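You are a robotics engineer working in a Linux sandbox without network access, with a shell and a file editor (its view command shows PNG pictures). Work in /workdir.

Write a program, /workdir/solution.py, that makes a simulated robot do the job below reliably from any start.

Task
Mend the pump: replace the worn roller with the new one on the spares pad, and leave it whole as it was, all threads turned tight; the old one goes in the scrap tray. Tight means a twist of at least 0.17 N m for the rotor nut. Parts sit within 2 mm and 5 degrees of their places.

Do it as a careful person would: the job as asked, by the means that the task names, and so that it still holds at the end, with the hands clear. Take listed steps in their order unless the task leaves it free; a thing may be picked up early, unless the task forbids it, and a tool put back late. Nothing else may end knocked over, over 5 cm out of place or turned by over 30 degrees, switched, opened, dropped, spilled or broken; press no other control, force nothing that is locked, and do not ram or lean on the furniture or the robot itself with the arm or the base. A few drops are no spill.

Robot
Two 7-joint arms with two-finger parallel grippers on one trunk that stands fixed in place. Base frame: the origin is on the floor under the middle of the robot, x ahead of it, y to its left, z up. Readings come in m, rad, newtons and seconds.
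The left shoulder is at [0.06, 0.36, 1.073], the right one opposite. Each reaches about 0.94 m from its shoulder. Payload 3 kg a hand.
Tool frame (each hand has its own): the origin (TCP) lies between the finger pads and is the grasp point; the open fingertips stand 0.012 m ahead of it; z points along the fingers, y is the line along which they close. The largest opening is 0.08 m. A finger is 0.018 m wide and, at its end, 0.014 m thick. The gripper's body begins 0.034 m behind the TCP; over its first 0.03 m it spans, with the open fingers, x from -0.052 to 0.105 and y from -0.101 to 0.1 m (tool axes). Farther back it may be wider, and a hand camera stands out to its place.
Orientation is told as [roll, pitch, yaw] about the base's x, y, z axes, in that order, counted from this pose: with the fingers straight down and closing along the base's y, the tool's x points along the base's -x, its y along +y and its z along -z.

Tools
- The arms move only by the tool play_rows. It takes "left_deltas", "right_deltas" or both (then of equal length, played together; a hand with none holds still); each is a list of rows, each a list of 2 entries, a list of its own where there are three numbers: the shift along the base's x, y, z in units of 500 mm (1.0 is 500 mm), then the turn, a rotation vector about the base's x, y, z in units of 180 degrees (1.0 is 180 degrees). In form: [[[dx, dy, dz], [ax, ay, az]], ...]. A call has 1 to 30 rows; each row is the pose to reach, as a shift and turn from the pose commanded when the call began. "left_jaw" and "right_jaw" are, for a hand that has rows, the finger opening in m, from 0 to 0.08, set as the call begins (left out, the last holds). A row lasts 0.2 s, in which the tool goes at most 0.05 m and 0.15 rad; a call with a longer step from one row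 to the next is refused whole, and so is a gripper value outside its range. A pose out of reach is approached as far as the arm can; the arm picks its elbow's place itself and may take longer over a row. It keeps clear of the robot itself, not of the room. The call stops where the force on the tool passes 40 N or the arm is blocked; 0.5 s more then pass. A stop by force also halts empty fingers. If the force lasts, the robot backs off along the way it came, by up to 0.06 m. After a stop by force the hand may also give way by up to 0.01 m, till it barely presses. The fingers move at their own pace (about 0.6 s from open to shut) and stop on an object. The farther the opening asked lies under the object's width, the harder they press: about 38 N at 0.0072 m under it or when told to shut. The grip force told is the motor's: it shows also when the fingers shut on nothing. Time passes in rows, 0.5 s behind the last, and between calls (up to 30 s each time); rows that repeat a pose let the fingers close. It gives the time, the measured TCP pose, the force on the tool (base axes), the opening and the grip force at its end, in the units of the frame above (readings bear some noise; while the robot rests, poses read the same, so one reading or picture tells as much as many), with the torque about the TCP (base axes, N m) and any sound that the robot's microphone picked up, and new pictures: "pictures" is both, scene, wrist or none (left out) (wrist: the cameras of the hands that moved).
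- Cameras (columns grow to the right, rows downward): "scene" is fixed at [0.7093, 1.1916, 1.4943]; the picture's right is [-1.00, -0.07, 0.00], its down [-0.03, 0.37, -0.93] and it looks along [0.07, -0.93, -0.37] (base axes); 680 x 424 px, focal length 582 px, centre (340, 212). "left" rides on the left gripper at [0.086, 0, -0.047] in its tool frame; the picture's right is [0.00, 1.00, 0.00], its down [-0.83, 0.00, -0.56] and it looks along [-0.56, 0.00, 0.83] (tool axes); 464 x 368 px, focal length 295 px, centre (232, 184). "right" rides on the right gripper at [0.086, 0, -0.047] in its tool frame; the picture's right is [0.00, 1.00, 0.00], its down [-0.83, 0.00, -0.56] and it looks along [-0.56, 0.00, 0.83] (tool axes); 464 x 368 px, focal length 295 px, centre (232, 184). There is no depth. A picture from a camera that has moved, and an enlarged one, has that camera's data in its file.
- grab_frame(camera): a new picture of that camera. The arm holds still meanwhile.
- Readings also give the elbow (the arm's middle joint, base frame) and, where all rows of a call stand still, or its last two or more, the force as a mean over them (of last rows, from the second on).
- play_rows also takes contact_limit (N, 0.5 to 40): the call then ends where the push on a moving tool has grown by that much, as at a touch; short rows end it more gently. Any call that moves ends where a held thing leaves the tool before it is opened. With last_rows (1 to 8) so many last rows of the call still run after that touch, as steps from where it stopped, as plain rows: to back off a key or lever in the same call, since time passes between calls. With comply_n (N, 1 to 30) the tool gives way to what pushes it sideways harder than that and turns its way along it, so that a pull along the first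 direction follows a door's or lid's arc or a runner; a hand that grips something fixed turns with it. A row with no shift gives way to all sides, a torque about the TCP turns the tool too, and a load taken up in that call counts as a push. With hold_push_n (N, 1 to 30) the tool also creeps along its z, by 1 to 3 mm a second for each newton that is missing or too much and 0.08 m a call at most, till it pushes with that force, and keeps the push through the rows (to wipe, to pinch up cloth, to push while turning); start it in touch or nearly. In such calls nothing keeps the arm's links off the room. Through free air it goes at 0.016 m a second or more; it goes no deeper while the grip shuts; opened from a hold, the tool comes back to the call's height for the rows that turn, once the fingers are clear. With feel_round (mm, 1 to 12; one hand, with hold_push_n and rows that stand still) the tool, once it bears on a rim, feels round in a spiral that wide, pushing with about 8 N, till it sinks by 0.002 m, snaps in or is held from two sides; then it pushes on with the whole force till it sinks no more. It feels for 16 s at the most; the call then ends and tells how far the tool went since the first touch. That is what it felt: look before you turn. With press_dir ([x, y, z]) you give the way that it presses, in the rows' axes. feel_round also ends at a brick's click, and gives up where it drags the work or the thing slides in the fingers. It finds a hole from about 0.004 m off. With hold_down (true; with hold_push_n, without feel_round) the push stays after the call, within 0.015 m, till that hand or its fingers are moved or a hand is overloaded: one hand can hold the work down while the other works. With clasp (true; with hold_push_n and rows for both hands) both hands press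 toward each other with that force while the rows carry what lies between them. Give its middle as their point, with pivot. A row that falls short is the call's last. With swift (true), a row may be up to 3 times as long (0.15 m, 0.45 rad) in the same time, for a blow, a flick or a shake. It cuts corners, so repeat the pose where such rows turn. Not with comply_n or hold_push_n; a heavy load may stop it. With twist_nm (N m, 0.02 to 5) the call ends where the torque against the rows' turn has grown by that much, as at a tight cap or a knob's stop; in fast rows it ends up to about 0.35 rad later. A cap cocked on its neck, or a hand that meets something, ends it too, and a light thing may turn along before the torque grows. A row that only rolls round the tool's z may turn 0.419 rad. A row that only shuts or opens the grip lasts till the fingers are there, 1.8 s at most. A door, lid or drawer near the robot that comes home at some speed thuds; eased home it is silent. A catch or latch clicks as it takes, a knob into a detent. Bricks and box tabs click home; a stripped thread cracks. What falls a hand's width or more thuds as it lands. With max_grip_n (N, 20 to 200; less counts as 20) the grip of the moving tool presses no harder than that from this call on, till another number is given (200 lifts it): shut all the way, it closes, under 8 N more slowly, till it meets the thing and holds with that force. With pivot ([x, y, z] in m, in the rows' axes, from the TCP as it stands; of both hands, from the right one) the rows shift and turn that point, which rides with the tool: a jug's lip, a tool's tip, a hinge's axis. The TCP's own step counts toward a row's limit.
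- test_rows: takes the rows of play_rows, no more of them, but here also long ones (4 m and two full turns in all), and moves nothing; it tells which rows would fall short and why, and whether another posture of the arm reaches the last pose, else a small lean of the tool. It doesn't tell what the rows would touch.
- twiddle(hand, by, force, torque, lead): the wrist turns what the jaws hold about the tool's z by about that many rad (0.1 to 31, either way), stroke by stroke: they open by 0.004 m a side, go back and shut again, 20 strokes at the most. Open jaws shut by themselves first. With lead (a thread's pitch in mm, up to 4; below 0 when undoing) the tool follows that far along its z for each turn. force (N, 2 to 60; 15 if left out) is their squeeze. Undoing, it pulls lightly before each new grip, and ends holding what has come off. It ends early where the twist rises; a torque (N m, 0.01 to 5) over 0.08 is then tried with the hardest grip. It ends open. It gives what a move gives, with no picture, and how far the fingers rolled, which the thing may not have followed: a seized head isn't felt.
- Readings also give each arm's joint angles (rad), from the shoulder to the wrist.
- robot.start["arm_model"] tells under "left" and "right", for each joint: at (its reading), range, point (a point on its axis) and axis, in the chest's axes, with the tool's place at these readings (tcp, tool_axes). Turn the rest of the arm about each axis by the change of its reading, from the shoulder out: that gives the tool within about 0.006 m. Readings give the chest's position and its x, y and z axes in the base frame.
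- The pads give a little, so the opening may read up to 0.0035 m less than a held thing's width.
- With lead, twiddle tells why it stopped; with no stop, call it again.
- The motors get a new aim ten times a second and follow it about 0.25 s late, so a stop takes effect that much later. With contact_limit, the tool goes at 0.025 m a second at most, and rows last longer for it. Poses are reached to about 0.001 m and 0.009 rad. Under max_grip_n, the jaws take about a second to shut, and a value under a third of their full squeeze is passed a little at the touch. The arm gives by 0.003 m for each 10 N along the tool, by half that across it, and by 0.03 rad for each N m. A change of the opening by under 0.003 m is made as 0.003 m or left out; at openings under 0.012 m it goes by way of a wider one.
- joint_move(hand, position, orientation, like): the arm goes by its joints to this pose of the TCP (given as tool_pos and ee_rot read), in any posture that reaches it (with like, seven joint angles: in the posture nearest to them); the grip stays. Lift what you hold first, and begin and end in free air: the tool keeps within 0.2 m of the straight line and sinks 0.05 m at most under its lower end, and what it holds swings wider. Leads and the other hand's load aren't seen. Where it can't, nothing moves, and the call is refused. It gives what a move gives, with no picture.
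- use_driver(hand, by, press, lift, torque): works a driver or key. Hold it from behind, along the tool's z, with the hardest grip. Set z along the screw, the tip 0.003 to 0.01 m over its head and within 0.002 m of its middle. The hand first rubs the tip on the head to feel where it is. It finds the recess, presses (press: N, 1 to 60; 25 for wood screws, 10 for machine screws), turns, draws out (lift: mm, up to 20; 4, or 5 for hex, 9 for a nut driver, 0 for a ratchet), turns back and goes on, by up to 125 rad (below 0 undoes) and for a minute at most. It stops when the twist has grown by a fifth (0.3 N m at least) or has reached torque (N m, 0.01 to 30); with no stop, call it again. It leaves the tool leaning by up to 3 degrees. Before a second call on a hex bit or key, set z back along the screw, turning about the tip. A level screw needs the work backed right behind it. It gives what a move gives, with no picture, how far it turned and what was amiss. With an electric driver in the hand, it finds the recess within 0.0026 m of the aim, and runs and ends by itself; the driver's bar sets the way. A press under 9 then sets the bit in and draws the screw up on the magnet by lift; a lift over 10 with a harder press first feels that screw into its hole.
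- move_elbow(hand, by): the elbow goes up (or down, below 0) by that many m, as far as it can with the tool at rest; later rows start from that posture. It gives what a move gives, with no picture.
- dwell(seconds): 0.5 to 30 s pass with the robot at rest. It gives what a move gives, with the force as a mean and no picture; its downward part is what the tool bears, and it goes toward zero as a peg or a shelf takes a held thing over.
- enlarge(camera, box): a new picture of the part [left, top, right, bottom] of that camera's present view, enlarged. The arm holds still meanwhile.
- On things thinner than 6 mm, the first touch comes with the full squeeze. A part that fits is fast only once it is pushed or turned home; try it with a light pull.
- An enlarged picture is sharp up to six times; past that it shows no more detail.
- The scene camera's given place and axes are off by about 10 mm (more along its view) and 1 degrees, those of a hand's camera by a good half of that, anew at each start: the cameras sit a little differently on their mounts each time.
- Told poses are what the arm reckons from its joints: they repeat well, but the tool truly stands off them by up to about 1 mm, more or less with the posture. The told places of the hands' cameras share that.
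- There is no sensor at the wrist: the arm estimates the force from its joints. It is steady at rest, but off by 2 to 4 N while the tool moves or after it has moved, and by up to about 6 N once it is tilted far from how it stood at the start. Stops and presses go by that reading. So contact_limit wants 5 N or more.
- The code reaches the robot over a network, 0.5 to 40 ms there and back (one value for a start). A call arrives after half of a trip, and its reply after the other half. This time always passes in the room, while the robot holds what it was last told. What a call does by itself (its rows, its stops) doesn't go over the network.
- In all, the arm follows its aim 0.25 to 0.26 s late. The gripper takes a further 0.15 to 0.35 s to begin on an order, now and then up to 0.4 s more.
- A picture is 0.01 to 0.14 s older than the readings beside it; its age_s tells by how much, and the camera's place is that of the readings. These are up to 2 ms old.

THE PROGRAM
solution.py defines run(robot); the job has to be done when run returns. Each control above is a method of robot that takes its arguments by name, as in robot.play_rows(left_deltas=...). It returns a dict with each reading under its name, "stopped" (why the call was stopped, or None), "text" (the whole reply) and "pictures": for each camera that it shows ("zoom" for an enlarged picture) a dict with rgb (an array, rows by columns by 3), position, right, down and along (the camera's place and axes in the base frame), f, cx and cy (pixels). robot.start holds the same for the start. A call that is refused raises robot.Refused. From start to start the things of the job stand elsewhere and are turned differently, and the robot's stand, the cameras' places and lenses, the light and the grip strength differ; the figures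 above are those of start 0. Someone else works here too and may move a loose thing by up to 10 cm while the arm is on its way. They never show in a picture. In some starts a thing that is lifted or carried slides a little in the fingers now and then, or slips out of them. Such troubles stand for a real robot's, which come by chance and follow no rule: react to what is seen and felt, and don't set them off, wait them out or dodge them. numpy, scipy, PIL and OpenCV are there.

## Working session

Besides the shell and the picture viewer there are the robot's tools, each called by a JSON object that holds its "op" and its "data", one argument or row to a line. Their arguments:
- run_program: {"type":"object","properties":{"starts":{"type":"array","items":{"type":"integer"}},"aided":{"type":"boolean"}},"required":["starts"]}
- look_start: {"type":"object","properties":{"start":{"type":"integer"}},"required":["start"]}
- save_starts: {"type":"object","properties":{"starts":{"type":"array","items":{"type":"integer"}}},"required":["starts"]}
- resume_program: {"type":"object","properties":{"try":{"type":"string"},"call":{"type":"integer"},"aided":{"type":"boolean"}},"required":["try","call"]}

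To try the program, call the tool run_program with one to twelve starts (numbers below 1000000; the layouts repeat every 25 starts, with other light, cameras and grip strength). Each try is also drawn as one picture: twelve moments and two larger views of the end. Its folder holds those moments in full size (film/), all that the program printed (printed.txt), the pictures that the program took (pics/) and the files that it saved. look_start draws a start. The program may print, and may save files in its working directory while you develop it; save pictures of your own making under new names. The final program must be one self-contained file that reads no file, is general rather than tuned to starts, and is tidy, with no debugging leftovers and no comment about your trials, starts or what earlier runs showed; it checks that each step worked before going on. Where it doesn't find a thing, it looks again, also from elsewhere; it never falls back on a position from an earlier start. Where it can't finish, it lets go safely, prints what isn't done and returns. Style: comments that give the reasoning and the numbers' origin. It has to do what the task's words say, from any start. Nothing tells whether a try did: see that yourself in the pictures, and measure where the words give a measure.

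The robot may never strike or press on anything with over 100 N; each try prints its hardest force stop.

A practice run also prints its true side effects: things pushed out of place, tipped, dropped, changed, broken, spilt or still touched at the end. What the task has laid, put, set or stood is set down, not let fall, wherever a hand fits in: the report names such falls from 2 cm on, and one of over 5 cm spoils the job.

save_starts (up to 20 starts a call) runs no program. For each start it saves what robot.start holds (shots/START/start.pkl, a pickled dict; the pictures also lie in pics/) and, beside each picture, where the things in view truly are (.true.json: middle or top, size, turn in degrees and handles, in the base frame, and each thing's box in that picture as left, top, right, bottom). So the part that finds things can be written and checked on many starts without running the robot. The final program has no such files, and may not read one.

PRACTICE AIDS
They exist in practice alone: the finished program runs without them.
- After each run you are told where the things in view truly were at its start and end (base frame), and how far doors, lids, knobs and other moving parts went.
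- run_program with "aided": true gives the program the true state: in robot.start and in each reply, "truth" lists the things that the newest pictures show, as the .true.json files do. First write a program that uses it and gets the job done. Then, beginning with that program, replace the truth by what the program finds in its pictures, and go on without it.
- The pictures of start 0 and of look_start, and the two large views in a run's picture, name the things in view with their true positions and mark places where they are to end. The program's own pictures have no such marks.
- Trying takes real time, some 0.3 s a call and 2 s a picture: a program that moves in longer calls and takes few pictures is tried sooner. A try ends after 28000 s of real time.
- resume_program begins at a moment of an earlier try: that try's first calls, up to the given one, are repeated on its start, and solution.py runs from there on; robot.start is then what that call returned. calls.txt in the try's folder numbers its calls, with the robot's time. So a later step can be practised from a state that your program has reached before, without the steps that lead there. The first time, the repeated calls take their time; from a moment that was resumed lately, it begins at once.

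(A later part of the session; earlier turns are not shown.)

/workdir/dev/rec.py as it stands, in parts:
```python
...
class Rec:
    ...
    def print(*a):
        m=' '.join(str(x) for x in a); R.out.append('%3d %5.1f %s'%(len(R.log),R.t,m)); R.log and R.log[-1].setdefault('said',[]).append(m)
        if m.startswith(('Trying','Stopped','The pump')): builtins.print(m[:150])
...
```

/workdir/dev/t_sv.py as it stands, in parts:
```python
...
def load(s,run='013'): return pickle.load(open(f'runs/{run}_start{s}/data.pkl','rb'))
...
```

```bash
cd /workdir; sed -n 330,800p dev/sol.py
```

```text
    def spare_reach(self, point):
        rise = point[..., 2] + HAND_LENGTH - self.shoulder[2]
        return WRIST_OFFSET + np.sqrt(ARM_LENGTH ** 2 - rise ** 2) - distance(point, self.shoulder)

    def lean_for(self, point):
        axis = np.cross(point - self.shoulder, UP)
        return axis / np.linalg.norm(axis) * max(0.0, -self.spare_reach(point)) * 1.2 / HAND_LENGTH

    def yaw_limits(self):
        return self.yaw - self.wrist_roll + self.roll_range + (0.2, -0.2)

    def can_turn_to(self, places, yaw):
        offset = places[..., :2] - self.shoulder[:2]
        roll = yaw - np.arctan2(offset[..., 1], offset[..., 0])
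        return (roll > self.roll_range[0] + 0.35) & (roll < self.roll_range[1] - 0.35)

    def note(self, reading):
        roll = self.wrist_roll
        self.reading = reading
        expected = self.yaw + self.wrist_roll - roll
        self.yaw = expected + np.angle(np.exp(1j * (self.read("ee_rot")[2] - expected)))
        stopped = reading["stopped"] or ""
        if self.holding and "left the tool" in stopped:
            raise Slipped(f"the {self.holding.name} slipped out of the fingers")
        return stopped

    def play(self, rows, jaw=None, **options):
        options[f"{self.name}_deltas"] = [[list(np.divide(shift, 0.5)), list(np.divide(turn, np.pi))] for shift, turn in rows]
        if jaw is not None:
            options[f"{self.name}_jaw"] = jaw
        return self.note(self.robot.play_rows(**options))

    def go(self, point, yaw, step, **options):
        while True:
            lean = (self.attitude * about_z(-self.yaw)).as_rotvec()
            shift, turn, tip = point - self.tcp, yaw - self.yaw, self.lean_for(point) - lean
            count = 1 + int(max(np.linalg.norm(shift) / step, (abs(turn) + np.linalg.norm(tip)) / 0.14))
            rows = []
            for share in np.arange(1, min(count, 22) + 1) / count:
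                attitude = Rotation.from_rotvec(lean + share * tip) * about_z(self.yaw + share * turn)
                rows.append((share * shift, (attitude * self.attitude.inv()).as_rotvec()))
            stopped = self.play(rows, **options)
            if stopped or len(rows) == count:
                return stopped

    def move(self, point, yaw=None, jaw=None):
        stopped = self.go(np.asarray(point), self.yaw if yaw is None else yaw, 0.02 if self.holding else 0.04, jaw=jaw)
        if stopped:
            raise Mishap(stopped)

    def settle(self, point, yaw, jaw=None):
        for _ in range(3):
            self.move(point, yaw, jaw)
            if np.linalg.norm(self.tcp - point) < 0.0005:
                return

    def feel_to(self, point, yaw=None, force=7):
        return bool(self.go(np.asarray(point), self.yaw if yaw is None else yaw, 0.0015, contact_limit=force))

    def shift(self, rise, count=1, **options):
        return self.play([(UP * rise * (i + 1) / count, 0 * UP) for i in range(count)], **options)

    def press(self, force):
        self.shift(0, 8, hold_push_n=force)

    def set_jaws(self, opening):
        self.shift(0, 2, jaw=opening)

    def roll(self, angle, rise, **options):
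        count = 1 + int(abs(angle) / 0.4)
        return self.play([(UP * rise * share, UP * angle * share) for share in np.arange(1, count + 1) / count], **options)

    def look(self):
        self.whole_view = View(self.robot.grab_frame(camera=self.name)["pictures"][self.name], self.camera)
        self.whole_attitude, self.whole_tcp = self.attitude, self.tcp
        return self.whole_view

    def look_at(self, point, radius):
        point = self.whole_tcp + (self.whole_attitude * self.attitude.inv()).apply(point - self.tcp)
        view = self.whole_view
        size = np.array(view.colour.shape[1::-1])
        share = np.clip(2 * view.f * radius / np.linalg.norm(point - view.told_place) / size[1], 1 / 6, 0.9)
        corner = np.clip(view.project(point) - share * size / 2, 0, (1 - share) * size)
        box = [int(edge) for edge in (*corner, *(corner + share * size))]
        return View(self.robot.enlarge(camera=self.name, box=box)["pictures"]["zoom"], self.camera)


# ---------------------------------------------------------------- the job

BODY_OUTLINE = np.array([(x, y) for x in np.linspace(-0.052, 0.052, 9) for y in np.linspace(-0.101, 0.101, 17)]
                        + [(x, y) for x in np.linspace(-0.115, -0.06, 6) for y in np.linspace(-0.03, 0.03, 6)])
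FINGER_OUTLINE = np.array([(x, side * y) for x in (-0.009, 0, 0.009) for y in (0.018, 0.028, 0.038) for side in (1, -1)])
YAWS = np.radians(np.arange(-225, 226, 7.5))


class Job:
    def __init__(self, robot):
        self.robot = robot
        self.hands = [Hand(robot, "left"), Hand(robot, "right")]
        self.hand = None
        self.bench = USUAL_BENCH
        self.guard = Part("guard", KNOB_RIMS, radius=0.063, height=0.104, seat=0.050, entry=TRACK_TOP,
                          width=0.028, sink=0.007, tint=-GREY, blob=(0.093, (0, 0.011), (0.026, 0.032)))
        self.nut = Part("rotor nut", NUT_RIMS, radius=0.0125, height=0.014, seat=0.107, entry=SHAFT_TOP,
                        width=0.025, sink=0.0, tint=BRASS, blob=(0.012, (0.005, 0.011), (0.017, 0.023)))
        self.plate = Part("rotor plate", PLATE_RIMS, radius=0.041, height=0.016, seat=0.091, entry=SHAFT_TOP,
                          width=0.026, sink=-0.003, tint=BLUE, blob=(0.005, (0, 0.026), (0.044, 0.052)), keyed=True)
        roller = dict(rims=ROLLER_RIMS, radius=0.0105, height=0.028, seat=0.063, entry=PIN_TOP, width=0.021, sink=0.001)
        self.worn = Part("worn roller", tint=RED, blob=(0.024, (0.004, 0.009), (0.022, 0.028)), **roller)
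        self.new = Part("new roller", tint=GREY, blob=(0.029, (0.005, 0.009), (0, 0.002), (0.012, 0.017)), **roller)
        self.rotor = Part("rotor", ROTOR_RIMS, radius=0.039, height=0.034, seat=0.063, keyed=True)
        self.parts = [self.guard, self.nut, self.plate, self.worn, self.new]
        self.fitted = [self.worn, self.plate, self.nut, self.guard]

    # ------------------------------------------------------------ getting about

    def at(self, place, height):
        return np.r_[place[:2], self.bench + height]

    def use(self, hand):
        for other in self.hands:
            if other is not hand and other is self.hand:
                self.withdraw(other)
        self.hand = hand

    def choose_hand(self, *places):
        points = np.array([self.at(place, SHAFT_TOP) for place in places])
        self.use(max(self.hands, key=lambda hand: min(hand.spare_reach(points).min(), 0.02) + 0.005 * (hand is self.hand)))

    def withdraw(self, hand):
        rest = hand.shoulder + (0.39, hand.side * 0.09, 0.15)
        hand.move(np.r_[hand.tcp[:2], max(hand.tcp[2], self.bench + 0.19)])
        hand.move(rest, 0.0, jaw=0.08)

    def safe_level(self):
        held = self.hand.holding
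        tallest = max([self.bench + SHAFT_TOP] + [part.place[2] + part.height for part in self.parts if part is not held])
        return tallest + 0.014 + (held.grip_height if held else FINGERTIP + 0.005)

    def rise(self):
        if self.hand.tcp[2] < self.safe_level() - 0.003:
            self.hand.move(np.r_[self.hand.tcp[:2], self.safe_level()])

    def travel(self, point, yaw, jaw=None):
        self.rise()
        self.hand.move(np.r_[point[:2], max(point[2], self.safe_level())], yaw, jaw)
        if point[2] < self.safe_level():
            self.hand.move(point, yaw)

    # ------------------------------------------------------------ the first look round

    def find_pump(self):
        grid, level = Grid((0.7, 0), (0.7, 1.3), 0.004), self.bench + self.plate.seat
        views = [View(self.robot.start["pictures"][hand.name], hand.camera) for hand in self.hands]
        for aside in (0.2, 0.4, None):
            score = pump_likeness(views, grid, level)
            if score.max() > 0.1:
                return self.place_pump(grid.peak(score), 0.0)
            if aside is None:
                raise Stuck("the pump is not in sight")
            for hand in self.hands:
                hand.move((0.58, hand.side * aside, self.bench + 0.35), 0.0)
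            views = [hand.look() for hand in self.hands]

    def place_pump(self, middle, yaw):
        self.rotor.place, self.rotor.yaw = self.at(middle, self.rotor.seat), yaw
        for part in self.fitted:
            part.place = self.seat_of(part)
        if self.plate in self.fitted:
            self.plate.yaw = yaw

    def seat_of(self, part):
        offset = about_z(self.rotor.yaw).apply(np.r_[PINS[0], 0]) if part in (self.worn, self.new) else 0
        return self.at(self.rotor.place + offset, part.seat)

    def survey(self):
        self.find_pump()
        pump, views = self.rotor.place, {}
        self.hands.sort(key=lambda hand: hand.spare_reach(pump))
        self.hand = self.hands[1]
        for hand in self.hands:
            self.use(hand)
            views[hand] = []
            for ahead, aside, height, yaw in ((-0.09, 0.30, 0.26, 0), (-0.03, 0.26, 0.21, 1.2), (-0.03, 0.26, 0.21, -1.2),
                                              (-0.03, 0.26, 0.21, 0), (0.0, 0.14, 0.28, 0), (-0.09, 0.08, 0.26, 0)):
                hand.move(self.at(pump + (ahead, hand.side * aside, 0), height), yaw)
                views[hand].append(hand.look())

        def calibrate_both():
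            for hand in self.hands:
                if not calibrate(views[hand], Grid(pump + (0, hand.side * 0.22, 0), (0.42, 0.52), 0.001), self.bench):
                    raise Stuck(f"the {hand.name} camera shows too little of the bench to be calibrated")

        calibrate_both()
        everything, near = sum(views.values(), []), Grid(pump, (0.2, 0.2), 0.002)
        self.place_pump(near.peak(pump_likeness(everything, near, self.bench + self.plate.seat + 0.005)), 0.0)
        self.map_bench(everything)
        self.find(self.guard)
        self.bench = self.gauge(self.guard, 0.025) - self.guard.seat - self.guard.height
        calibrate_both()
        self.place_pump(self.guard.place, 0.0)
        self.new.place = self.candidates(self.new, everything, [0.0])[0]

    def map_bench(self, views):
        self.grid = grid = Grid(self.rotor.place + (0.03, 0, 0), (0.56, 1.1), 0.0012)
        self.places = grid.places()
        self.tray = coloured(views, grid, self.bench + 0.6 * TRAY_RIM, RED, 0.8)
        self.pad = coloured(views, grid, self.bench + PAD_TOP, GREEN, 0.4)
        bare = bare_bench(views, grid, self.bench)
        known = bare | self.tray | self.pad | (np.abs(self.places - self.rotor.place[:2]).max(axis=2) < 0.1)
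        self.table = grid.room(~(cv2.morphologyEx(np.uint8(known), cv2.MORPH_CLOSE, grid.disc(0.025)) > 0)) > 0.012
        self.bare = bare & self.table
        self.surroundings = 1.4 * grid.room(self.table) * (self.places[..., 0] > self.rotor.place[0] - 0.08)

    # ------------------------------------------------------------ room for the hand

    def heights(self, without):
        heights = np.max([self.surroundings, self.tray * TRAY_RIM, self.pad * PAD_TOP], axis=0)
        along, across = np.moveaxis((self.places - self.rotor.place[:2]) @ about_z(self.rotor.yaw).as_matrix()[:2, :2], 2, 0)
        shapes = [((along > -0.091) & (along < 0.075) & (abs(across) < 0.075), 0.05)]
        shapes += [(np.hypot(along, across) < radius, top) for radius, top in
                   ((0.06, 0.058), (0.054, TRACK_TOP), (self.rotor.radius, PIN_TOP), (0.005, SHAFT_TOP))]
        shapes += [(distance(self.places, part.place) < part.radius, part.place[2] + part.height - self.bench)
                   for part in self.parts if part is not without]
        return np.max([heights] + [inside * top for inside, top in shapes], axis=0)

    def clearances(self, heights, places, level):
        room = np.full((len(places), len(YAWS)), np.inf)
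        for outline, underside in ((BODY_OUTLINE, level + BODY), (FINGER_OUTLINE, level - FINGERTIP)):
            free = self.grid.room(heights > max(underside - 0.002, PAD_TOP + 0.001))
            for i, yaw in enumerate(YAWS):
                points = places[:, None, :2] + outline @ about_z(yaw).as_matrix()[:2, :2].T
                room[:, i] = np.minimum(room[:, i], self.grid.read(free, points).min(axis=1))
        return np.where(self.hand.can_turn_to(places[:, None], YAWS), room, -1)

    def grip_yaw(self, part, place, wanted):
        if distance(place, self.rotor.place) < 0.05:
            return self.rotor.yaw
        room = self.clearances(self.heights(part), place[None], place[2] - self.bench + part.grip_height)[0]
        return YAWS[np.argmax(np.minimum(room, 0.02) - 0.002 * abs(YAWS - wanted))]

    def free_spot(self, part):
        heights = self.heights(part)
        spots = self.places[::8, ::8].reshape(-1, 2)
        spots = np.c_[spots, np.full(len(spots), self.bench)]
        fits = self.grid.read(self.grid.room(~self.bare | (heights > 0)), spots) > part.radius + 0.012
        spots = spots[fits & (self.hand.spare_reach(spots + UP * 0.17) > 0.005)]
        room = self.clearances(heights, spots, part.grip_height)
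        cost = distance(spots, self.rotor.place)[:, None] + 0.02 * abs(YAWS) + 10 * np.maximum(0.02 - room, 0)
        apart = part.radius + (0.13 if part.height > BODY else 0.05)
        others = [other.place for other in self.parts if other is not part and other not in self.fitted]
        for place in others + [self.tray_middle()]:
            cost += 3 * np.maximum(apart - distance(spots, place), 0)[:, None]
        if not np.any(room > 0.008):
            raise Stuck(f"there is no room on the bench for the {part.name}")
        spot, yaw = np.unravel_index(np.argmin(np.where(room > 0.008, cost, np.inf)), cost.shape)
        return spots[spot], YAWS[yaw]

    def tray_middle(self):
        if not self.tray.any():
            raise Stuck("the scrap tray is not in sight")
        return self.at(np.median(self.places[self.tray], axis=0), TRAY_FLOOR)

    # ------------------------------------------------------------ finding parts

    def measure(self, part, doubt=0.012, loose=False):
        reach = np.abs(part.rims[..., :2]).max()
        view = self.hand.look_at(part.place + UP * part.rims[..., 2].mean(), reach + doubt + 0.012)
        spread = [(doubt, 0, 0, 0, 0, 0), (0, doubt, 0, 0, 0, 0)]
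        if part.keyed:
            spread.append((0, 0, 0, 0, 0, 1.05 if loose else 0.15))
        if loose:
            sight = view.pose()[0] - part.place
            spread.append(np.r_[0.008 * sight / sight[2], 0, 0, 0])
        pose, quality = fit_rims(view, part.rims, np.r_[part.place, 0, 0, part.yaw], np.array(spread))
        print(f"M {part.name} {np.round(pose[:3], 4)} {pose[5]:.3f} q{quality:.2f}")  #DEV
        if quality < 0.36:
            return False
        part.place, part.yaw = pose[:3], pose[5]
        return True

    def view_point(self, part):
        return np.r_[part.place[:2], max(part.place[2] + part.height + 0.055, self.safe_level())]

    def candidates(self, part, views, levels):
        grid = Grid(part.place if part.place.any() else self.rotor.place, (0.6, 1.2), 0.0015)
        allowed = self.grid.read(self.table, grid.places())
        found = []
        for level in levels:
            score = likeness(views, grid, part, self.bench + level) * allowed
            for _ in range(2):
                place = grid.peak(score)
                found.append((score.max(), self.at(place, level)))
                score[distance(grid.places(), place) < 0.03] = 0
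        return [place for _, place in sorted(found, key=lambda entry: -entry[0])[:3]]

    def find(self, part, yaw=0.0):
        self.travel(self.view_point(part), yaw, jaw=0.08)
        if self.measure(part):
            return
        last = part.place
        for spacing in (0.06, 0.2):
            views = []
            for aside in (-spacing, 0, spacing):
                self.travel(self.at((self.rotor.place[0] - 0.08, last[1] + aside), 0.27), 0.0)
                views.append(self.hand.look())
            for part.place in self.candidates(part, views, [0.0, 0.05, part.seat]):
                self.travel(self.view_point(part), 0.0)
                if self.measure(part, loose=True):
                    return
            part.place = last
        raise Stuck(f"the {part.name} is not to be found")

    def measure_pump(self):
        hand = self.hand
        top = next((part for part in (self.guard, self.plate) if part in self.fitted), self.rotor)
        yaw = self.rotor.yaw
        if not hand.trued:
            self.find(top, yaw - hand.roll_sign * np.pi)
            opposite = top.place
        self.find(top, yaw)
        if not hand.trued:
            error = (opposite - top.place) / 2
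            print("true", np.round(error * 1000, 2))  #DEV
            hand.camera.mount[:3] += hand.whole_view.told_axes.inv().apply(
                (hand.whole_attitude * hand.attitude.inv()).apply(error))
            top.place, hand.trued = top.place + error, True
        self.place_pump(top.place, top.yaw if top.keyed else yaw)

    # ------------------------------------------------------------ handling parts

    def gauge(self, part, doubt=0.012, force=10):
        hand, top = self.hand, part.place + UP * (part.height + FINGERTIP)
        self.travel(top + UP * doubt, hand.yaw, jaw=0.012)
        if hand.feel_to(top - UP * doubt):
            hand.press(force)
        level = hand.tcp[2] - FINGERTIP
        print(f"G {part.name} {level:.4f}")  #DEV
        hand.move(top + UP * doubt)
        return level

    def grip(self, part, squeeze=0.005):
        hand = self.hand
        hand.set_jaws(part.width - squeeze)
        if not (part.width - 0.004 < hand.read("finger_gap") < part.width + 0.003 and hand.read("finger_force") > 5):
            self.release(part)
            raise Mishap(f"the fingers missed the {part.name}")

    def release(self, part):
        self.hand.holding = None
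        self.hand.set_jaws(part.width + 0.012)

    def approach(self, part, yaw):
        hand = self.hand
        hand.move(part.place + UP * (part.height + 0.035), yaw, jaw=part.width + 0.012)
        if not self.measure(part, doubt=0.005):
            raise Mishap(f"the {part.name} is no longer where it was")
        point = part.place + UP * part.grip_height
        hand.settle(point + UP * (part.sink + FINGERTIP + 0.004), yaw)
        if hand.feel_to(point, yaw, force=10) and hand.tcp[2] > point[2] + 0.002:
            raise Mishap(f"the fingers met something over the {part.name}")

    def pick(self, part):
        yaw = self.grip_yaw(part, part.place, 0.0)
        if part not in self.fitted:
            self.find(part, yaw)
            yaw = self.grip_yaw(part, part.place, yaw)
        self.travel(self.view_point(part), yaw)
        self.approach(part, yaw)
        self.grip(part)
        self.take(part)

    def take(self, part):
        hand = self.hand
        hand.holding = part
        self.twist = part.yaw - hand.yaw
        if part in self.fitted:
            self.fitted.remove(part)
            hand.move(self.at(hand.tcp, part.entry + 0.004 + part.grip_height))
        self.rise()
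        hand.look_at(hand.tcp - UP * 0.015, 0.04)  #DEV

    def set_down(self, part, spot, yaw):
        hand, point = self.hand, spot + UP * part.grip_height
        self.travel(point + UP * 0.015, yaw)
        if not hand.feel_to(point - UP * 0.008, yaw) or hand.tcp[2] > point[2] + 0.012:
            raise Mishap(f"the {part.name} did not come to rest where it should")
        part.place, part.yaw = spot, hand.yaw + self.twist
        self.release(part)
        self.rise()

    def park(self, part):
        self.set_down(part, *self.free_spot(part))

    def lower_onto_pump(self, part, yaw, foot):
        hand, place = self.hand, self.seat_of(part)
        self.travel(self.at(place, part.entry + 0.008 + part.grip_height), yaw)
        hand.settle(self.at(place, part.entry + 0.005 + part.grip_height), yaw)
        hand.look_at(hand.tcp - UP * 0.015, 0.04)  #DEV
        hand.feel_to(self.at(place, foot - 0.004 + part.grip_height), yaw)
        short = hand.tcp[2] - part.grip_height - self.bench - foot
        print(f"L {part.name} {short * 1000:.1f}")  #DEV
        return short

    def check_seated(self, part, force=10):
        proud = self.gauge(part, force=force) - self.bench - part.seat - part.height
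        if abs(proud) > 0.0018:
            raise Mishap(f"the {part.name} stands {proud * 1000:.1f} mm off its seat")

    # ------------------------------------------------------------ the nut's thread

    def comes_free(self):
        start = self.hand.tcp[2]
        self.hand.shift(0.003, 2)
        free = self.hand.tcp[2] - start > 0.0018
        print(f"pull {(self.hand.tcp[2] - start) * 1000:.1f} {self.hand.read('wrist_force')[2]}")  #DEV
        self.hand.shift(-0.003, 2)
        return free

    def wind_back(self, yaw, lifted):
        self.hand.roll(yaw - self.hand.yaw, 0)
        self.hand.settle(self.seat_of(self.nut) + UP * (self.nut.grip_height + lifted), yaw)

    def unscrew(self):
        hand, nut = self.hand, self.nut
        self.approach(nut, self.rotor.yaw)
        low, high = hand.yaw_limits()
        turns = 0
        while turns < 2 * THREAD_TURNS:
            self.wind_back(low, min(turns, THREAD_TURNS) * PITCH)
            self.grip(nut, 0.006)
            stroke = (high - low) / (2 * np.pi)
            hand.roll(high - low, PITCH * np.clip(THREAD_TURNS - turns, 0, stroke))
            turns += stroke
            if turns > THREAD_TURNS and self.comes_free():
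                return self.take(nut)
            self.release(nut)
        raise Stuck("the rotor nut does not come off")

    def screw_on(self):
        hand, nut = self.hand, self.nut
        self.travel(self.at(self.rotor.place, 0.16), 0.0)
        low, high = hand.yaw_limits()
        if self.lower_onto_pump(nut, high, nut.seat + THREAD_TURNS * PITCH) > 0.004:
            raise Mishap("the rotor nut did not go onto the shaft")
        stroke = (high - low) / (2 * np.pi)
        hand.shift(-0.001)
        hand.roll(low - high, -stroke * PITCH)
        if self.comes_free():
            raise Mishap("the rotor nut did not take the thread")
        self.release(nut)
        self.fitted.append(nut)
        nut.place = self.seat_of(nut)
        left = THREAD_TURNS - stroke
        while left > 0.6:
            turns = min(stroke, left - 0.5)
            self.wind_back(high, left * PITCH)
            self.grip(nut, 0.004)
            stopped = hand.roll(-2 * np.pi * turns, -turns * PITCH, twist_nm=0.25)
            self.release(nut)
            left = 0 if stopped else left - turns
        self.wind_back((low + high) / 2, left * PITCH)
        for _ in range(4):
            stopped = hand.note(self.robot.twiddle(hand=hand.name, by=6.0, force=20, torque=0.3, lead=PITCH * 1000))
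            print("T", stopped)  #DEV
            if "rose to the torque" in stopped or "too hard" in stopped:
                return
        raise Stuck("the rotor nut does not come tight")

    # ------------------------------------------------------------ the steps
```

```bash
cd /workdir; sed -n 800,900p dev/sol.py; cat dev/mk.sh dev/rec.py dev/calls.py dev/dm.py dev/lay.py; cat runs/014_start101/log.txt | tail -150
```

```text
    # ------------------------------------------------------------ the steps

    def take_off(self, part):
        self.choose_hand(part.place, self.rotor.place)
        if part in self.fitted:
            self.measure_pump()
        if part is self.nut and part in self.fitted:
            self.unscrew()
        else:
            self.pick(part)
        self.park(part)

    def scrap_worn(self):
        self.choose_hand(self.worn.place, self.tray_middle())
        tray = self.tray_middle()
        views = []
        for aside in (0.0, self.hand.side * 0.06):
            self.travel(self.at(tray + (-0.06, aside, 0), 0.22), 0.0)
            views.append(self.hand.look())
        self.tray = coloured(views, self.grid, self.bench + 0.6 * TRAY_RIM, RED, 0.8)
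        if self.worn in self.fitted:
            self.measure_pump()
        self.pick(self.worn)
        self.set_down(self.worn, self.tray_middle(), 0.0)

    def put_on(self, part):
        self.choose_hand(part.place, self.seat_of(part))
        self.measure_pump()
        self.pick(part)
        if part is self.nut:
            self.screw_on()
            self.rise()
        else:
            yaw = self.rotor.yaw - self.twist if part.keyed else self.rotor.yaw
            short = self.lower_onto_pump(part, yaw, part.seat)
            if short > 0.007:
                raise Mishap(f"the {part.name} stopped {short * 1000:.0f} mm short of its seat")
            self.hand.press(12)
            self.release(part)
            part.place, part.yaw = self.seat_of(part), self.rotor.yaw
            self.fitted.append(part)
        self.check_seated(part)

    def recover(self, mishap):
        hand, part = self.hand, self.hand.holding
        if isinstance(mishap, Slipped):
            part.place = self.at(hand.tcp, 0)
            self.release(part)
        self.rise()
        if hand.holding:
            self.park(part)

    def attempt(self, step, *arguments):
        mishap = None
        for _ in range(5):
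            try:
                if mishap:
                    self.recover(mishap)
                return step(*arguments)
            except Mishap as error:
                print(f"Trying again: {error}.")
                mishap = error
        raise Stuck(str(mishap))

    def steps(self):
        return [("find the pump and the things round it", self.survey),
                ("take the guard off", self.take_off, self.guard),
                ("undo the rotor nut", self.take_off, self.nut),
                ("take the rotor plate off", self.take_off, self.plate),
                ("put the worn roller in the scrap tray", self.scrap_worn),
                ("fit the new roller", self.put_on, self.new),
                ("refit the rotor plate", self.put_on, self.plate),
                ("refit and tighten the rotor nut", self.put_on, self.nut),
                ("refit the guard", self.put_on, self.guard)]


def run(robot):
    job = Job(robot)
    steps = job.steps()
    try:
        while steps:
            robot.tag = steps[0][0]  #DEV
            job.attempt(*steps[0][1:])
            steps.pop(0)
        print("The pump is mended.")
    except (Stuck, robot.Refused) as reason:
        print(f"Stopped: {reason}. Not done: {'; '.join(step[0] for step in steps)}.")
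    job.withdraw(job.hand)
#!/bin/bash
cd /workdir
if [ "$1" = final ]; then grep -v '#DEV' dev/sol.py > solution.py; else cat dev/sol.py dev/rec.py > solution.py; fi
python3 -c "import solution"


import pickle, builtins, traceback
class Rec:
    def __init__(s,robot): s.r=robot; s.start=robot.start; s.Refused=robot.Refused; s.log=[]; s.tag=''; s.out=[]; s.t=0
    def __getattr__(s,n):
        f=getattr(s.r,n)
        def call(**k):
            r=f(**k); s.log.append(dict(call=n,tag=s.tag,args=k,rep=r)); s.t=r.get('t',s.t); return r
        return call
_run=run
def run(robot):
    global print
    R=Rec(robot)
    def print(*a):
        m=' '.join(str(x) for x in a); R.out.append('%3d %5.1f %s'%(len(R.log),R.t,m)); R.log and R.log[-1].setdefault('said',[]).append(m)
        if m.startswith(('Trying','Stopped','The pump')): builtins.print(m[:150])
    try: _run(R)
    except Exception: R.out.append(traceback.format_exc()); builtins.print(traceback.format_exc()[-300:])
    finally:
        pickle.dump(dict(start=R.start,log=R.log),open('data.pkl','wb')); open('log.txt','w').write('\n'.join(R.out)+'\n')
import pickle,sys,numpy as np
def show(run,a,b):
    D=pickle.load(open(f'runs/{run}/data.pkl','rb'))
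    for i,l in enumerate(D['log']):
        if not a<=i+1<=b: continue
        r=l['rep']; k=l['args']; h='left' if 'left_deltas' in k or k.get('hand')=='left' else 'right'
        if l['call'] in('enlarge','grab_frame'): print(i+1,l['call'],l.get('said','')); continue
        o={x:(round(y,4) if isinstance(y,float) else y) for x,y in k.items() if 'deltas' not in x and y is not None}
        print(i+1,'%.1f'%r['t'],h[0],np.round(r[h+'_tool_pos'],4).tolist(),np.round(r[h+'_ee_rot'],3).tolist(),'F',np.round(r[h+'_wrist_force']).astype(int).tolist(),'Tz',r[h+'_torque'][2],'g',r[h+'_finger_gap'],round(r[h+'_finger_force']),list(o.values()),(r['stopped'] or '')[26:75],r.get('heard',''))
if __name__=='__main__': show(sys.argv[1],int(sys.argv[2]),int(sys.argv[3]))
import pickle,sys,cv2,numpy as np
def grid(ims,cols,h=300):
    ims=[cv2.resize(np.asarray(i).astype(np.uint8),(int(i.shape[1]*h/i.shape[0]),h),interpolation=cv2.INTER_AREA) for i in ims]
    W=max(i.shape[1] for i in ims); rows=(len(ims)+cols-1)//cols
    m=np.zeros((rows*h,cols*W,3),np.uint8)
    for k,i in enumerate(ims):
        if i.ndim==2: i=np.dstack([i]*3)
        m[k//cols*h:(k//cols+1)*h,k%cols*W:k%cols*W+i.shape[1]]=i
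    return m
def save(ims,cols,h=300,fn='dev/m.png'): cv2.imwrite(fn,grid(ims,cols,h)[...,::-1])
S=[3,23,20,24,16,48,45,49,41,73,70,78]
def load(s): return pickle.load(open(f'runs/012_start{s}/data.pkl','rb'))
import json,glob,numpy as np
def things(s):
    T=[]
    for f in glob.glob(f'shots/{s%25}/pics/*.true.json'):
        for t in json.load(open(f))['things']:
            if not any(t['name']==u['name'] and t.get('centre')==u.get('centre') for u in T): T.append(t)
    return T
def lay(s):
    T=things(s); g=lambda n:[t for t in T if t['name']==n]
    c=np.array(g('pump guard')[0]['centre'][:2]); r=[t for t in g('roller') if t['centre'][2]<0.93]
    return c,r[0] if r else None,g
if __name__=='__main__':
  for s in range(25):
    c,r,g=lay(s); q=np.array(r['centre'][:2]); L=g('leaflet'); tr=c+[-0.035,-0.2]
    dl=lambda p:np.hypot(*(p-[0.06,0.36])); dr=lambda p:np.hypot(*(p-[0.06,-0.36]))
    print(s,c,'roller',np.round(q-c,3),r['centre'][2],'d %.3f'%np.hypot(*(q-c)),'| pump L%.2f R%.2f roller L%.2f R%.2f tray L%.2f R%.2f'%(dl(c),dr(c),dl(q),dr(q),dl(tr),dr(tr)))
 30  36.2 M guard [ 0.7018 -0.0303  0.92  ] 0.000 q0.88
 33  44.5 G guard 1.0241
 37  52.7 M guard [ 0.7025 -0.0303  0.9201] 0.000 q0.91
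 40  58.7 M guard [ 0.7022 -0.0304  0.9201] 0.000 q0.91
 40  58.7 true [0.13 0.04 0.  ]
 43  60.8 M guard [ 0.7021 -0.03    0.9201] 0.000 q0.96
 56  81.3 M rotor plate [ 0.7019 -0.0304  0.9611] 0.001 q0.49
 58  82.9 M rotor nut [ 0.7024 -0.03    0.9771] 0.000 q0.83
113 174.9 pull 2.8 -2.1
125 195.3 M rotor plate [ 0.7017 -0.03    0.9611] -0.003 q0.53
128 197.9 M rotor plate [ 0.7015 -0.0301  0.9611] -0.000 q0.45
147 222.4 M rotor [ 0.7018 -0.0302  0.9331] 0.010 q0.65
150 224.8 M worn roller [ 0.6737 -0.0301  0.9331] 0.000 q0.67
167 251.5 M rotor [ 0.7025 -0.0299  0.9331] -0.004 q0.65
170 257.4 M rotor [ 0.7023 -0.0306  0.9331] 0.002 q0.81
170 257.4 true [0.11 0.31 0.  ]
172 259.5 M new roller [0.7524 0.1671 0.8701] 0.000 q0.91
175 261.4 M new roller [0.7531 0.1675 0.8701] 0.000 q0.96
186 280.7 L new roller -0.0
193 292.3 G new roller 0.9613
198 300.7 M rotor [ 0.702  -0.0301  0.9331] -0.009 q0.58
200 303.1 M rotor plate [ 0.6963 -0.3466  0.8701] -0.002 q0.62
203 305.4 M rotor plate [ 0.6961 -0.3457  0.8701] -0.003 q0.42
216 325.6 L rotor plate 0.8
223 337.3 G rotor plate 0.9777
227 340.3 M rotor plate [ 0.702  -0.0296  0.9611] -0.008 q0.47
229 342.4 M rotor nut [0.5923 0.1341 0.8701] -4.735 q0.65
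232 344.9 M rotor nut [0.592  0.1345 0.8701] -4.735 q0.71
248 368.5 L rotor nut 0.6
251 373.4 pull 0.0 -2.7
295 476.2 T 
296 528.6 T the twist at the wrist rose to the torque asked for
301 536.4 G rotor nut 0.9918
306 544.0 M rotor plate [ 0.7014 -0.03    0.9611] -0.012 q0.56
308 546.3 M guard [ 0.8326 -0.2489  0.8701] 0.000 q0.95
311 548.4 M guard [ 0.8326 -0.2492  0.8701] 0.000 q0.96
325 570.2 L guard 0.8
332 582.1 G guard 1.0251
333 582.9 The pump is mended.
```

```bash
cd /workdir; python3 dev/calls.py 014_start101 28 56 | cut -c1-220; echo ...; python3 dev/calls.py 014_start101 212 224 | cut -c1-220; echo ...; python3 dev/calls.py 014_start101 286 334 | cut -c1-240; python3 - <<'E'
import pickle
D=pickle.load(open('runs/014_start101/data.pkl','rb'))
for i in (294,295): print(D['log'][i]['rep']['text'][:1200]); print('--')
E
```

```text
28 grab_frame 
29 36.2 r [0.698, -0.026, 1.0778] [0.0, 0.005, 0.002] F [-1, -1, 0] Tz 0.13 g 0.08 0 [0.08]  
30 enlarge ['M guard [ 0.7018 -0.0303  0.92  ] 0.000 q0.88']
31 37.6 r [0.7017, -0.03, 1.0622] [0.007, 0.0, 0.002] F [-1, 0, 0] Tz 0.02 g 0.0114 0 [0.012]  
32 42.4 r [0.7018, -0.0302, 1.0361] [0.0, -0.005, 0.002] F [-1, 0, 2] Tz 0.25 g 0.0116 0 [7] and): the force on the tool changed by as much as 
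33 44.5 r [0.7018, -0.0301, 1.0361] [-0.002, -0.003, 0.002] F [-4, -1, 10] Tz 0.3 g 0.0114 0 [10]  
34 45.4 r [0.7018, -0.0302, 1.055] [0.004, 0.002, 0.002] F [-2, -1, -2] Tz 0.05 g 0.0114 0 []  
35 52.0 r [0.7018, -0.0305, 1.0784] [-0.004, 0.003, 3.01] F [-2, 0, -1] Tz -0.06 g 0.08 0 [0.08]  
36 52.7 r [0.7019, -0.0306, 1.0791] [0.0, 0.0, 3.138] F [-1, -1, -1] Tz 0.02 g 0.08 0 [0.08]  
37 enlarge ['M guard [ 0.7025 -0.0303  0.9201] 0.000 q0.91']
38 57.8 r [0.7025, -0.0304, 1.0793] [-0.002, -0.005, 0.136] F [-1, 0, -1] Tz 0.01 g 0.08 0 [0.08]  
39 58.7 r [0.702, -0.0299, 1.0793] [0.003, 0.0, 0.0] F [-1, 0, -1] Tz 0.13 g 0.08 0 [0.08]  
40 enlarge ['M guard [ 0.7022 -0.0304  0.9201] 0.000 q0.91', 'true [0.13 0.04 0.  ]']
41 59.5 r [0.7029, -0.0308, 1.0791] [0.002, 0.0, 0.002] F [-2, 0, 0] Tz 0.03 g 0.08 0 []  
42 60.8 r [0.7019, -0.03, 1.059] [-0.003, 0.005, 0.002] F [-2, 0, 0] Tz 0.01 g 0.04 0 [0.04]  
43 enlarge ['M guard [ 0.7021 -0.03    0.9201] 0.000 q0.96']
44 61.6 r [0.7024, -0.0303, 1.0401] [0.003, 0.0, 0.002] F [0, 0, 0] Tz -0.04 g 0.04 0 []  
45 65.3 r [0.7018, -0.0295, 1.0173] [-0.002, -0.005, -0.005] F [0, -1, 1] Tz 0.13 g 0.04 0 [10]  
46 66.6 r [0.7018, -0.03, 1.0172] [-0.003, -0.005, -0.005] F [0, -1, 1] Tz 0.14 g 0.0276 34 [0.023]  
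47 67.5 r [0.7021, -0.0298, 1.0507] [-0.002, 0.005, -0.007] F [0, 0, -2] Tz -0.01 g 0.0276 35 []  pop
48 68.6 r [0.7019, -0.0295, 1.1027] [0.003, 0.0, -0.007] F [-1, -1, -3] Tz -0.03 g 0.0276 34 []  
49 enlarge 
50 72.0 r [0.8319, -0.2504, 1.1014] [0.007, -0.073, 0.002] F [-1, 2, -1] Tz 0.06 g 0.0276 35 []  
51 73.7 r [0.8321, -0.249, 0.9824] [0.002, -0.003, 0.004] F [-1, -2, -2] Tz 0.03 g 0.0276 35 []  
52 77.1 r [0.8323, -0.2493, 0.967] [-0.002, -0.004, -0.005] F [-1, -2, 1] Tz 0.05 g 0.0276 35 [7] and): the force on the tool changed by as much as 
53 78.5 r [0.8323, -0.2493, 0.9669] [0.0, -0.004, -0.005] F [-1, -2, 0] Tz 0.08 g 0.0396 0 [0.04]  
54 79.4 r [0.832, -0.2492, 1.0228] [-0.002, 0.004, -0.005] F [-2, 0, -1] Tz 0.04 g 0.0396 0 []  
55 81.3 r [0.7023, -0.0306, 1.0319] [0.002, -0.002, -0.002] F [0, -1, 0] Tz 0.07 g 0.0796 0 [0.08]  
56 enlarge ['M rotor plate [ 0.7019 -0.0304  0.9611] 0.001 q0.49']
...
212 318.3 r [0.7017, -0.0306, 1.0174] [0.002, 0.005, -0.009] F [-2, 0, 0] Tz 0.18 g 0.0252 27 []  
213 319.0 r [0.7023, -0.0298, 1.014] [0.002, -0.009, -0.007] F [-1, 0, -1] Tz 0.18 g 0.0252 27 []  
214 enlarge 
215 323.9 r [0.7027, -0.0303, 0.9814] [-0.005, 0.005, -0.004] F [0, 2, -1] Tz 0.26 g 0.0252 27 [7]  
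216 325.6 r [0.7023, -0.0303, 0.9809] [0.002, -0.005, -0.002] F [-1, 2, 0] Tz 0.25 g 0.0252 26 [7] nd): the force on the tool changed by as much as  
217 327.8 r [0.7023, -0.0303, 0.9809] [0.004, -0.011, -0.002] F [-3, 1, 12] Tz 0.21 g 0.0252 26 [12]  
218 329.5 r [0.7022, -0.0303, 0.9809] [0.004, -0.011, 0.0] F [-2, 1, -1] Tz 0.18 g 0.0382 0 [0.038]  
219 330.4 r [0.7016, -0.031, 1.0121] [-0.004, 0.007, 0.0] F [-1, 0, -1] Tz 0.01 g 0.0382 0 []  
220 331.6 r [0.7026, -0.0298, 1.0216] [0.002, 0.002, 0.0] F [-1, 1, -2] Tz 0.01 g 0.0122 0 [0.012]  
221 332.3 r [0.7022, -0.0302, 1.0009] [0.002, 0.002, 0.0] F [-1, 0, -1] Tz 0.07 g 0.0122 0 []  
222 335.2 r [0.7015, -0.0305, 0.9896] [0.002, 0.002, 0.0] F [0, -2, 0] Tz 0.24 g 0.0122 0 [7] and): the force on the tool changed by as much as 
223 337.3 r [0.7017, -0.0298, 0.9897] [0.002, -0.001, -0.002] F [-4, -4, 10] Tz 0.19 g 0.0123 1 [10]  
224 338.0 r [0.7023, -0.0307, 0.9939] [0.002, 0.002, 0.0] F [-1, -3, -2] Tz 0.02 g 0.0122 0 []  
...
286 435.1 r [0.7021, -0.0298, 0.9925] [0.004, -0.002, -2.323] F [0, 0, -1] Tz -0.04 g 0.0374 0 []  
287 435.8 r [0.7021, -0.0299, 0.9916] [-0.006, -0.002, -2.323] F [0, 1, 0] Tz 0.03 g 0.0374 0 []  
288 436.5 r [0.7019, -0.029, 0.9922] [0.002, -0.002, -2.316] F [-1, 1, 0] Tz 0.05 g 0.0374 0 []  
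289 438.0 r [0.7028, -0.0299, 0.9918] [0.0, -0.002, -2.318] F [2, 0, -1] Tz 0.09 g 0.0241 26 [0.021]  
290 440.0 r [0.7025, -0.0303, 0.9913] [0.002, 0.0, 1.355] F [2, -2, 0] Tz 0.14 g 0.0241 26 [0.25]  
291 441.3 r [0.7018, -0.0295, 0.9912] [0.002, 0.0, 1.356] F [-1, -1, 0] Tz -0.05 g 0.0371 0 [0.037]  
292 442.1 r [0.7026, -0.0292, 0.9914] [0.002, 0.0, 1.302] F [-2, -1, -1] Tz 0.16 g 0.0371 0 []  
293 442.9 r [0.701, -0.0295, 0.9916] [0.002, 0.0, 1.302] F [-1, -1, -1] Tz 0.22 g 0.0371 0 []  
294 443.6 r [0.7023, -0.0295, 0.9912] [0.002, 0.0, 1.302] F [-1, -1, -1] Tz 0.24 g 0.0371 0 []  
295 476.2 r [0.7025, -0.0298, 0.9907] [0.0, 0.0, -0.513] F [0, -1, -1] Tz 0.07 g 0.038 0 ['right', 6.0, 20, 0.3, 1.0]  
296 528.6 r [0.7022, -0.03, 0.9916] [0.0, -0.005, -2.707] F [-3, 0, 0] Tz 0.07 g 0.0374 0 ['right', 6.0, 20, 0.3, 1.0] e to the torque asked for 
297 529.3 r [0.7026, -0.0307, 1.021] [0.0, -0.002, -2.707] F [-1, 1, -1] Tz 0.19 g 0.0374 0 []  
298 530.5 r [0.7021, -0.0286, 1.0231] [0.0, 0.002, -2.707] F [-1, -1, 0] Tz 0.03 g 0.0125 0 [0.012]  
299 531.2 r [0.7023, -0.03, 1.0153] [0.0, 0.002, -2.707] F [-1, -1, 0] Tz 0.19 g 0.0125 0 []  
300 534.3 r [0.702, -0.0297, 1.0038] [0.0, 0.005, -2.707] F [-1, 0, 0] Tz 0.25 g 0.0125 0 [7] and): the force on the tool changed by as much as 
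301 536.4 r [0.702, -0.0297, 1.0038] [0.002, 0.0, -2.707] F [-3, -2, 10] Tz 0.21 g 0.0123 0 [10]  
302 537.1 r [0.7013, -0.0291, 1.0088] [0.002, -0.002, -2.707] F [-1, 0, -1] Tz 0.01 g 0.0125 0 []  
303 537.8 r [0.7015, -0.0298, 1.0224] [0.002, -0.002, -2.707] F [-2, 0, -2] Tz 0.07 g 0.0125 0 []  
304 542.7 r [0.7018, -0.0298, 1.0299] [-0.003, 0.003, 0.541] F [-2, 1, -1] Tz 0.24 g 0.08 0 [0.08]  
305 544.0 r [0.7017, -0.0289, 1.0324] [-0.003, 0.003, -0.009] F [0, -1, -1] Tz 0.1 g 0.08 0 [0.08]  
306 enlarge ['M rotor plate [ 0.7014 -0.03    0.9611] -0.012 q0.56']
307 546.3 r [0.8324, -0.2498, 1.0299] [0.007, 0.0, 0.006] F [-2, 1, 1] Tz 0.04 g 0.08 0 [0.08]  
308 enlarge ['M guard [ 0.8326 -0.2489  0.8701] 0.000 q0.95']
309 547.2 r [0.8325, -0.2493, 1.0281] [-0.009, -0.002, -0.002] F [-2, 1, 0] Tz 0.03 g 0.08 0 []  
310 548.4 r [0.8323, -0.249, 1.0095] [0.005, -0.002, 0.005] F [-1, 0, 0] Tz 0.11 g 0.04 0 [0.04]  
311 enlarge ['M guard [ 0.8326 -0.2492  0.8701] 0.000 q0.96']
312 549.4 r [0.833, -0.2482, 0.9898] [-0.002, 0.005, -0.004] F [-1, 1, -1] Tz 0.05 g 0.04 0 []  
313 550.1 r [0.8328, -0.2502, 0.9905] [-0.002, -0.009, -0.004] F [0, 0, -2] Tz 0.11 g 0.04 0 []  
314 550.8 r [0.8325, -0.2492, 0.9903] [-0.002, 0.003, 0.007] F [0, 0, -1] Tz 0.19 g 0.04 0 []  
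315 554.5 r [0.8324, -0.2488, 0.9665] [0.002, 0.002, 0.0] F [0, 0, 0] Tz 0.18 g 0.04 0 [10]  
316 555.8 r [0.8325, -0.2487, 0.9665] [0.002, 0.002, 0.0] F [0, -1, 0] Tz 0.15 g 0.0276 35 [0.023]  
317 557.8 r [0.8325, -0.2485, 1.1021] [0.011, -0.073, 0.0] F [0, 0, -2] Tz 0.08 g 0.0276 35 []  
318 enlarge 
319 561.0 r [0.7012, -0.0311, 1.1023] [0.004, 0.0, -0.017] F [0, 0, -2] Tz -0.01 g 0.0276 35 []  
320 562.1 r [0.7018, -0.0294, 1.0554] [-0.002, -0.007, -0.007] F [-2, 1, -3] Tz 0.15 g 0.0276 35 []  
321 562.8 r [0.7013, -0.0304, 1.0511] [0.004, 0.002, -0.016] F [-2, 1, -3] Tz 0.11 g 0.0276 35 []  
322 563.5 r [0.7011, -0.03, 1.0524] [-0.003, 0.009, -0.007] F [-2, 0, -3] Tz 0.14 g 0.0276 34 []  
323 enlarge 
324 568.4 r [0.7015, -0.0293, 1.0205] [-0.003, -0.003, -0.016] F [-2, 0, -2] Tz 0.19 g 0.0276 35 [7]  
325 570.2 r [0.7017, -0.0299, 1.0179] [0.002, -0.002, -0.01] F [-2, 0, 0] Tz 0.06 g 0.0276 35 [7] nd): the force on the tool changed by as much as  
326 572.3 r [0.7021, -0.0296, 1.0177] [0.002, -0.005, -0.01] F [-4, -2, 9] Tz 0.05 g 0.0276 35 [12]  
327 574.4 r [0.7021, -0.0297, 1.0178] [0.0, -0.003, -0.01] F [-2, 0, 0] Tz 0.03 g 0.0395 0 [0.04]  
328 575.1 r [0.7006, -0.0299, 1.0474] [0.0, -0.003, -0.01] F [-2, 0, -2] Tz 0.14 g 0.0395 0 []  
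329 576.4 r [0.7021, -0.0296, 1.0556] [0.002, 0.004, -0.01] F [-4, 0, -2] Tz 0.14 g 0.0114 0 [0.012]  
330 577.1 r [0.7013, -0.0306, 1.0483] [0.002, 0.004, -0.01] F [-4, 0, -1] Tz 0.19 g 0.0114 0 []  
331 580.0 r [0.7016, -0.0304, 1.0373] [-0.005, -0.002, -0.011] F [-4, -1, 0] Tz 0.23 g 0.0114 0 [7] and): the force on the tool changed by as much as 
332 582.1 r [0.7018, -0.0302, 1.0371] [-0.002, -0.005, -0.01] F [-5, -2, 10] Tz 0.22 g 0.0114 0 [10]  
333 582.9 r [0.7016, -0.0296, 1.0415] [0.0, 0.002, -0.01] F [-3, 0, -3] Tz -0.02 g 0.0114 0 []  
334 583.6 r [0.7013, -0.03, 1.0596] [0.002, 0.004, -0.01] F [-3, -1, -1] Tz 0.06 g 0.0114 0 []  
t: 476.2
left_tool_pos: [0.4499, 0.4503, 1.2223]
left_ee_rot: [0.0, -0.002, 0.002]
left_wrist_force: [-0.2, 0.4, -0.9]
left_mean force: [-0.11, 0.5, -1.0]
left_torque: [-0.05, -0.09, 0.0]
left_finger_gap: 0.08
left_finger_force: 0.1
left_joint angles: [0.527, -0.616, -0.555, 2.169, -0.311, 1.515, 0.077]
left_elbow: [-0.0271, 0.4608, 1.3711]
right_tool_pos: [0.7025, -0.0298, 0.9907]
right_ee_rot: [0.0, 0.0, -0.513]
right_wrist_force: [-0.5, -0.7, -0.9]
right_mean force: [-0.39, -0.66, -0.87]
right_torque: [-0.13, -0.14, 0.07]
right_finger_gap: 0.038
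right_finger_force: 0.1
right_joint angles: [0.459, 0.62, 0.019, 1.379, -0.012, 1.143, 0.995]
right_elbow: [0.284, -0.2472, 1.2821]
chest position: [0.0, -0.0, 1.0731]
chest axes: [[1.0, 0.0, 0.0], [0.0, 1.0, 0.0], [0.0, 0.0, 1.0]]
fingers rolled: 6.004
strokes: 5
--
t: 528.6
left_tool_pos: [0.4499, 0.4503, 1.2223]
left_ee_rot: [0.0, -0.002, 0.002]
left_wrist_force: [-0.1, 1.8, 0.5]
left_mean force: [-0.05, 1.74, 0.51]
left_torque: [0.08, -0.1, -0.1]
left_finger_gap: 0.08
left_finger_force: 0.0
left_joint angles: [0.525, -0.616, -0.555, 2.169, -0.311, 1.515, 0.077]
left_elbow: [-0.0271, 0.4608, 1.3711]
right_tool_pos: [0.7022, -0.03, 0.9916]
right_ee_rot: [0.0, -0.005, -2.707]
right_wrist_force: [-2.9, 0.5, -0.2]
right_mean force: [-2.96, 0.54, -0.14]
right_torque: [-0.27, -0.3, 0.07]
right_finger_gap: 0.0374
right_finger_force: 0.0
right_joint angles: [0.009, 0.726, 0.656, 1.356, -0.447, 1.211, -2.876]
right_elbow: [0.3181, -0.307, 1.2661]
chest position: [0.0, -0.0, 1.0731]
chest axes: [[1.0, 0.0, 0.0], [0.0, 1.0, 0.0], [0.0, 0.0, 1.0]]
fingers rolled: 5.306
strokes: 6
stopped: the twist at the wrist rose to the torque asked for
--
```

```bash
cd /workdir; ls runs/014_start101 runs/014_start101/film; cat runs/014_start101/printed.txt | head; nproc; python3 dev/lay.py
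```

```text
runs/014_start101:
calls.txt
data.pkl
film
film.png
log.txt
pics
printed.txt
solution.py

runs/014_start101/film:
00_0s.png
01_27s.png
02_58s.png
03_83s.png
04_105s.png
05_133s.png
06_182s.png
07_229s.png
08_286s.png
09_361s.png
10_476s.png
11_587s.png
The pump is mended.
2
0 [0.803 0.12 ] roller [0.048 0.17 ] 0.884 d 0.177 | pump L0.78 R0.88 roller L0.79 R1.02 tray L0.83 R0.76
1 [ 0.703 -0.03 ] roller [0.05  0.198] 0.884 d 0.204 | pump L0.75 R0.72 roller L0.72 R0.87 tray L0.85 R0.62
2 [0.803 0.12 ] roller [-0.059  0.115] 0.884 d 0.129 | pump L0.78 R0.88 roller L0.70 R0.91 tray L0.83 R0.76
3 [0.703 0.12 ] roller [0.083 0.122] 0.884 d 0.148 | pump L0.69 R0.80 roller L0.74 R0.94 tray L0.75 R0.67
4 [ 0.753 -0.03 ] roller [-0.006 -0.116] 0.884 d 0.116 | pump L0.80 R0.77 roller L0.85 R0.72 tray L0.88 R0.67
5 [0.753 0.12 ] roller [-0.08   0.106] 0.884 d 0.133 | pump L0.73 R0.84 roller L0.63 R0.85 tray L0.79 R0.72
6 [0.753 0.12 ] roller [-0.088  0.104] 0.884 d 0.136 | pump L0.73 R0.84 roller L0.62 R0.84 tray L0.79 R0.72
7 [ 0.703 -0.03 ] roller [-0.116  0.135] 0.884 d 0.178 | pump L0.75 R0.72 roller L0.59 R0.70 tray L0.85 R0.62
8 [ 0.703 -0.08 ] roller [-0.119  0.019] 0.884 d 0.121 | pump L0.78 R0.70 roller L0.67 R0.60 tray L0.88 R0.61
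9 [0.703 0.07 ] roller [0.012 0.277] 0.884 d 0.277 | pump L0.71 R0.77 roller L0.66 R0.96 tray L0.78 R0.65
10 [0.703 0.02 ] roller [-0.097  0.199] 0.886 d 0.221 | pump L0.73 R0.75 roller L0.56 R0.80 tray L0.81 R0.63
11 [ 0.753 -0.03 ] roller [-0.057  0.108] 0.884 d 0.122 | pump L0.80 R0.77 roller L0.70 R0.77 tray L0.88 R0.67
12 [ 0.703 -0.08 ] roller [0.019 0.163] 0.884 d 0.164 | pump L0.78 R0.70 roller L0.72 R0.80 tray L0.88 R0.61
13 [ 0.703 -0.08 ] roller [0.042 0.168] 0.884 d 0.173 | pump L0.78 R0.70 roller L0.74 R0.82 tray L0.88 R0.61
14 [0.703 0.12 ] roller [0.058 0.284] 0.884 d 0.290 | pump L0.69 R0.80 roller L0.70 R1.04 tray L0.75 R0.67
15 [0.703 0.12 ] roller [-0.09   0.271] 0.884 d 0.286 | pump L0.69 R0.80 roller L0.55 R0.93 tray L0.75 R0.67
16 [0.703 0.02 ] roller [0.122 0.13 ] 0.884 d 0.178 | pump L0.73 R0.75 roller L0.79 R0.92 tray L0.81 R0.63
17 [0.703 0.02 ] roller [0.034 0.244] 0.884 d 0.246 | pump L0.73 R0.75 roller L0.68 R0.92 tray L0.81 R0.63
18 [0.803 0.12 ] roller [-0.103  0.105] 0.884 d 0.147 | pump L0.78 R0.88 roller L0.65 R0.87 tray L0.83 R0.76
19 [0.753 0.02 ] roller [-0.102  0.105] 0.884 d 0.146 | pump L0.77 R0.79 roller L0.64 R0.76 tray L0.85 R0.68
20 [0.703 0.07 ] roller [0.031 0.136] 0.884 d 0.139 | pump L0.71 R0.77 roller L0.69 R0.88 tray L0.78 R0.65
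21 [0.703 0.07 ] roller [-0.005  0.244] 0.884 d 0.244 | pump L0.71 R0.77 roller L0.64 R0.93 tray L0.78 R0.65
22 [0.803 0.12 ] roller [0.027 0.239] 0.884 d 0.241 | pump L0.78 R0.88 roller L0.77 R1.05 tray L0.83 R0.76
23 [0.703 0.12 ] roller [0.03  0.126] 0.884 d 0.130 | pump L0.69 R0.80 roller L0.68 R0.91 tray L0.75 R0.67
24 [0.703 0.02 ] roller [0.07  0.121] 0.884 d 0.140 | pump L0.73 R0.75 roller L0.75 R0.87 tray L0.81 R0.63
```

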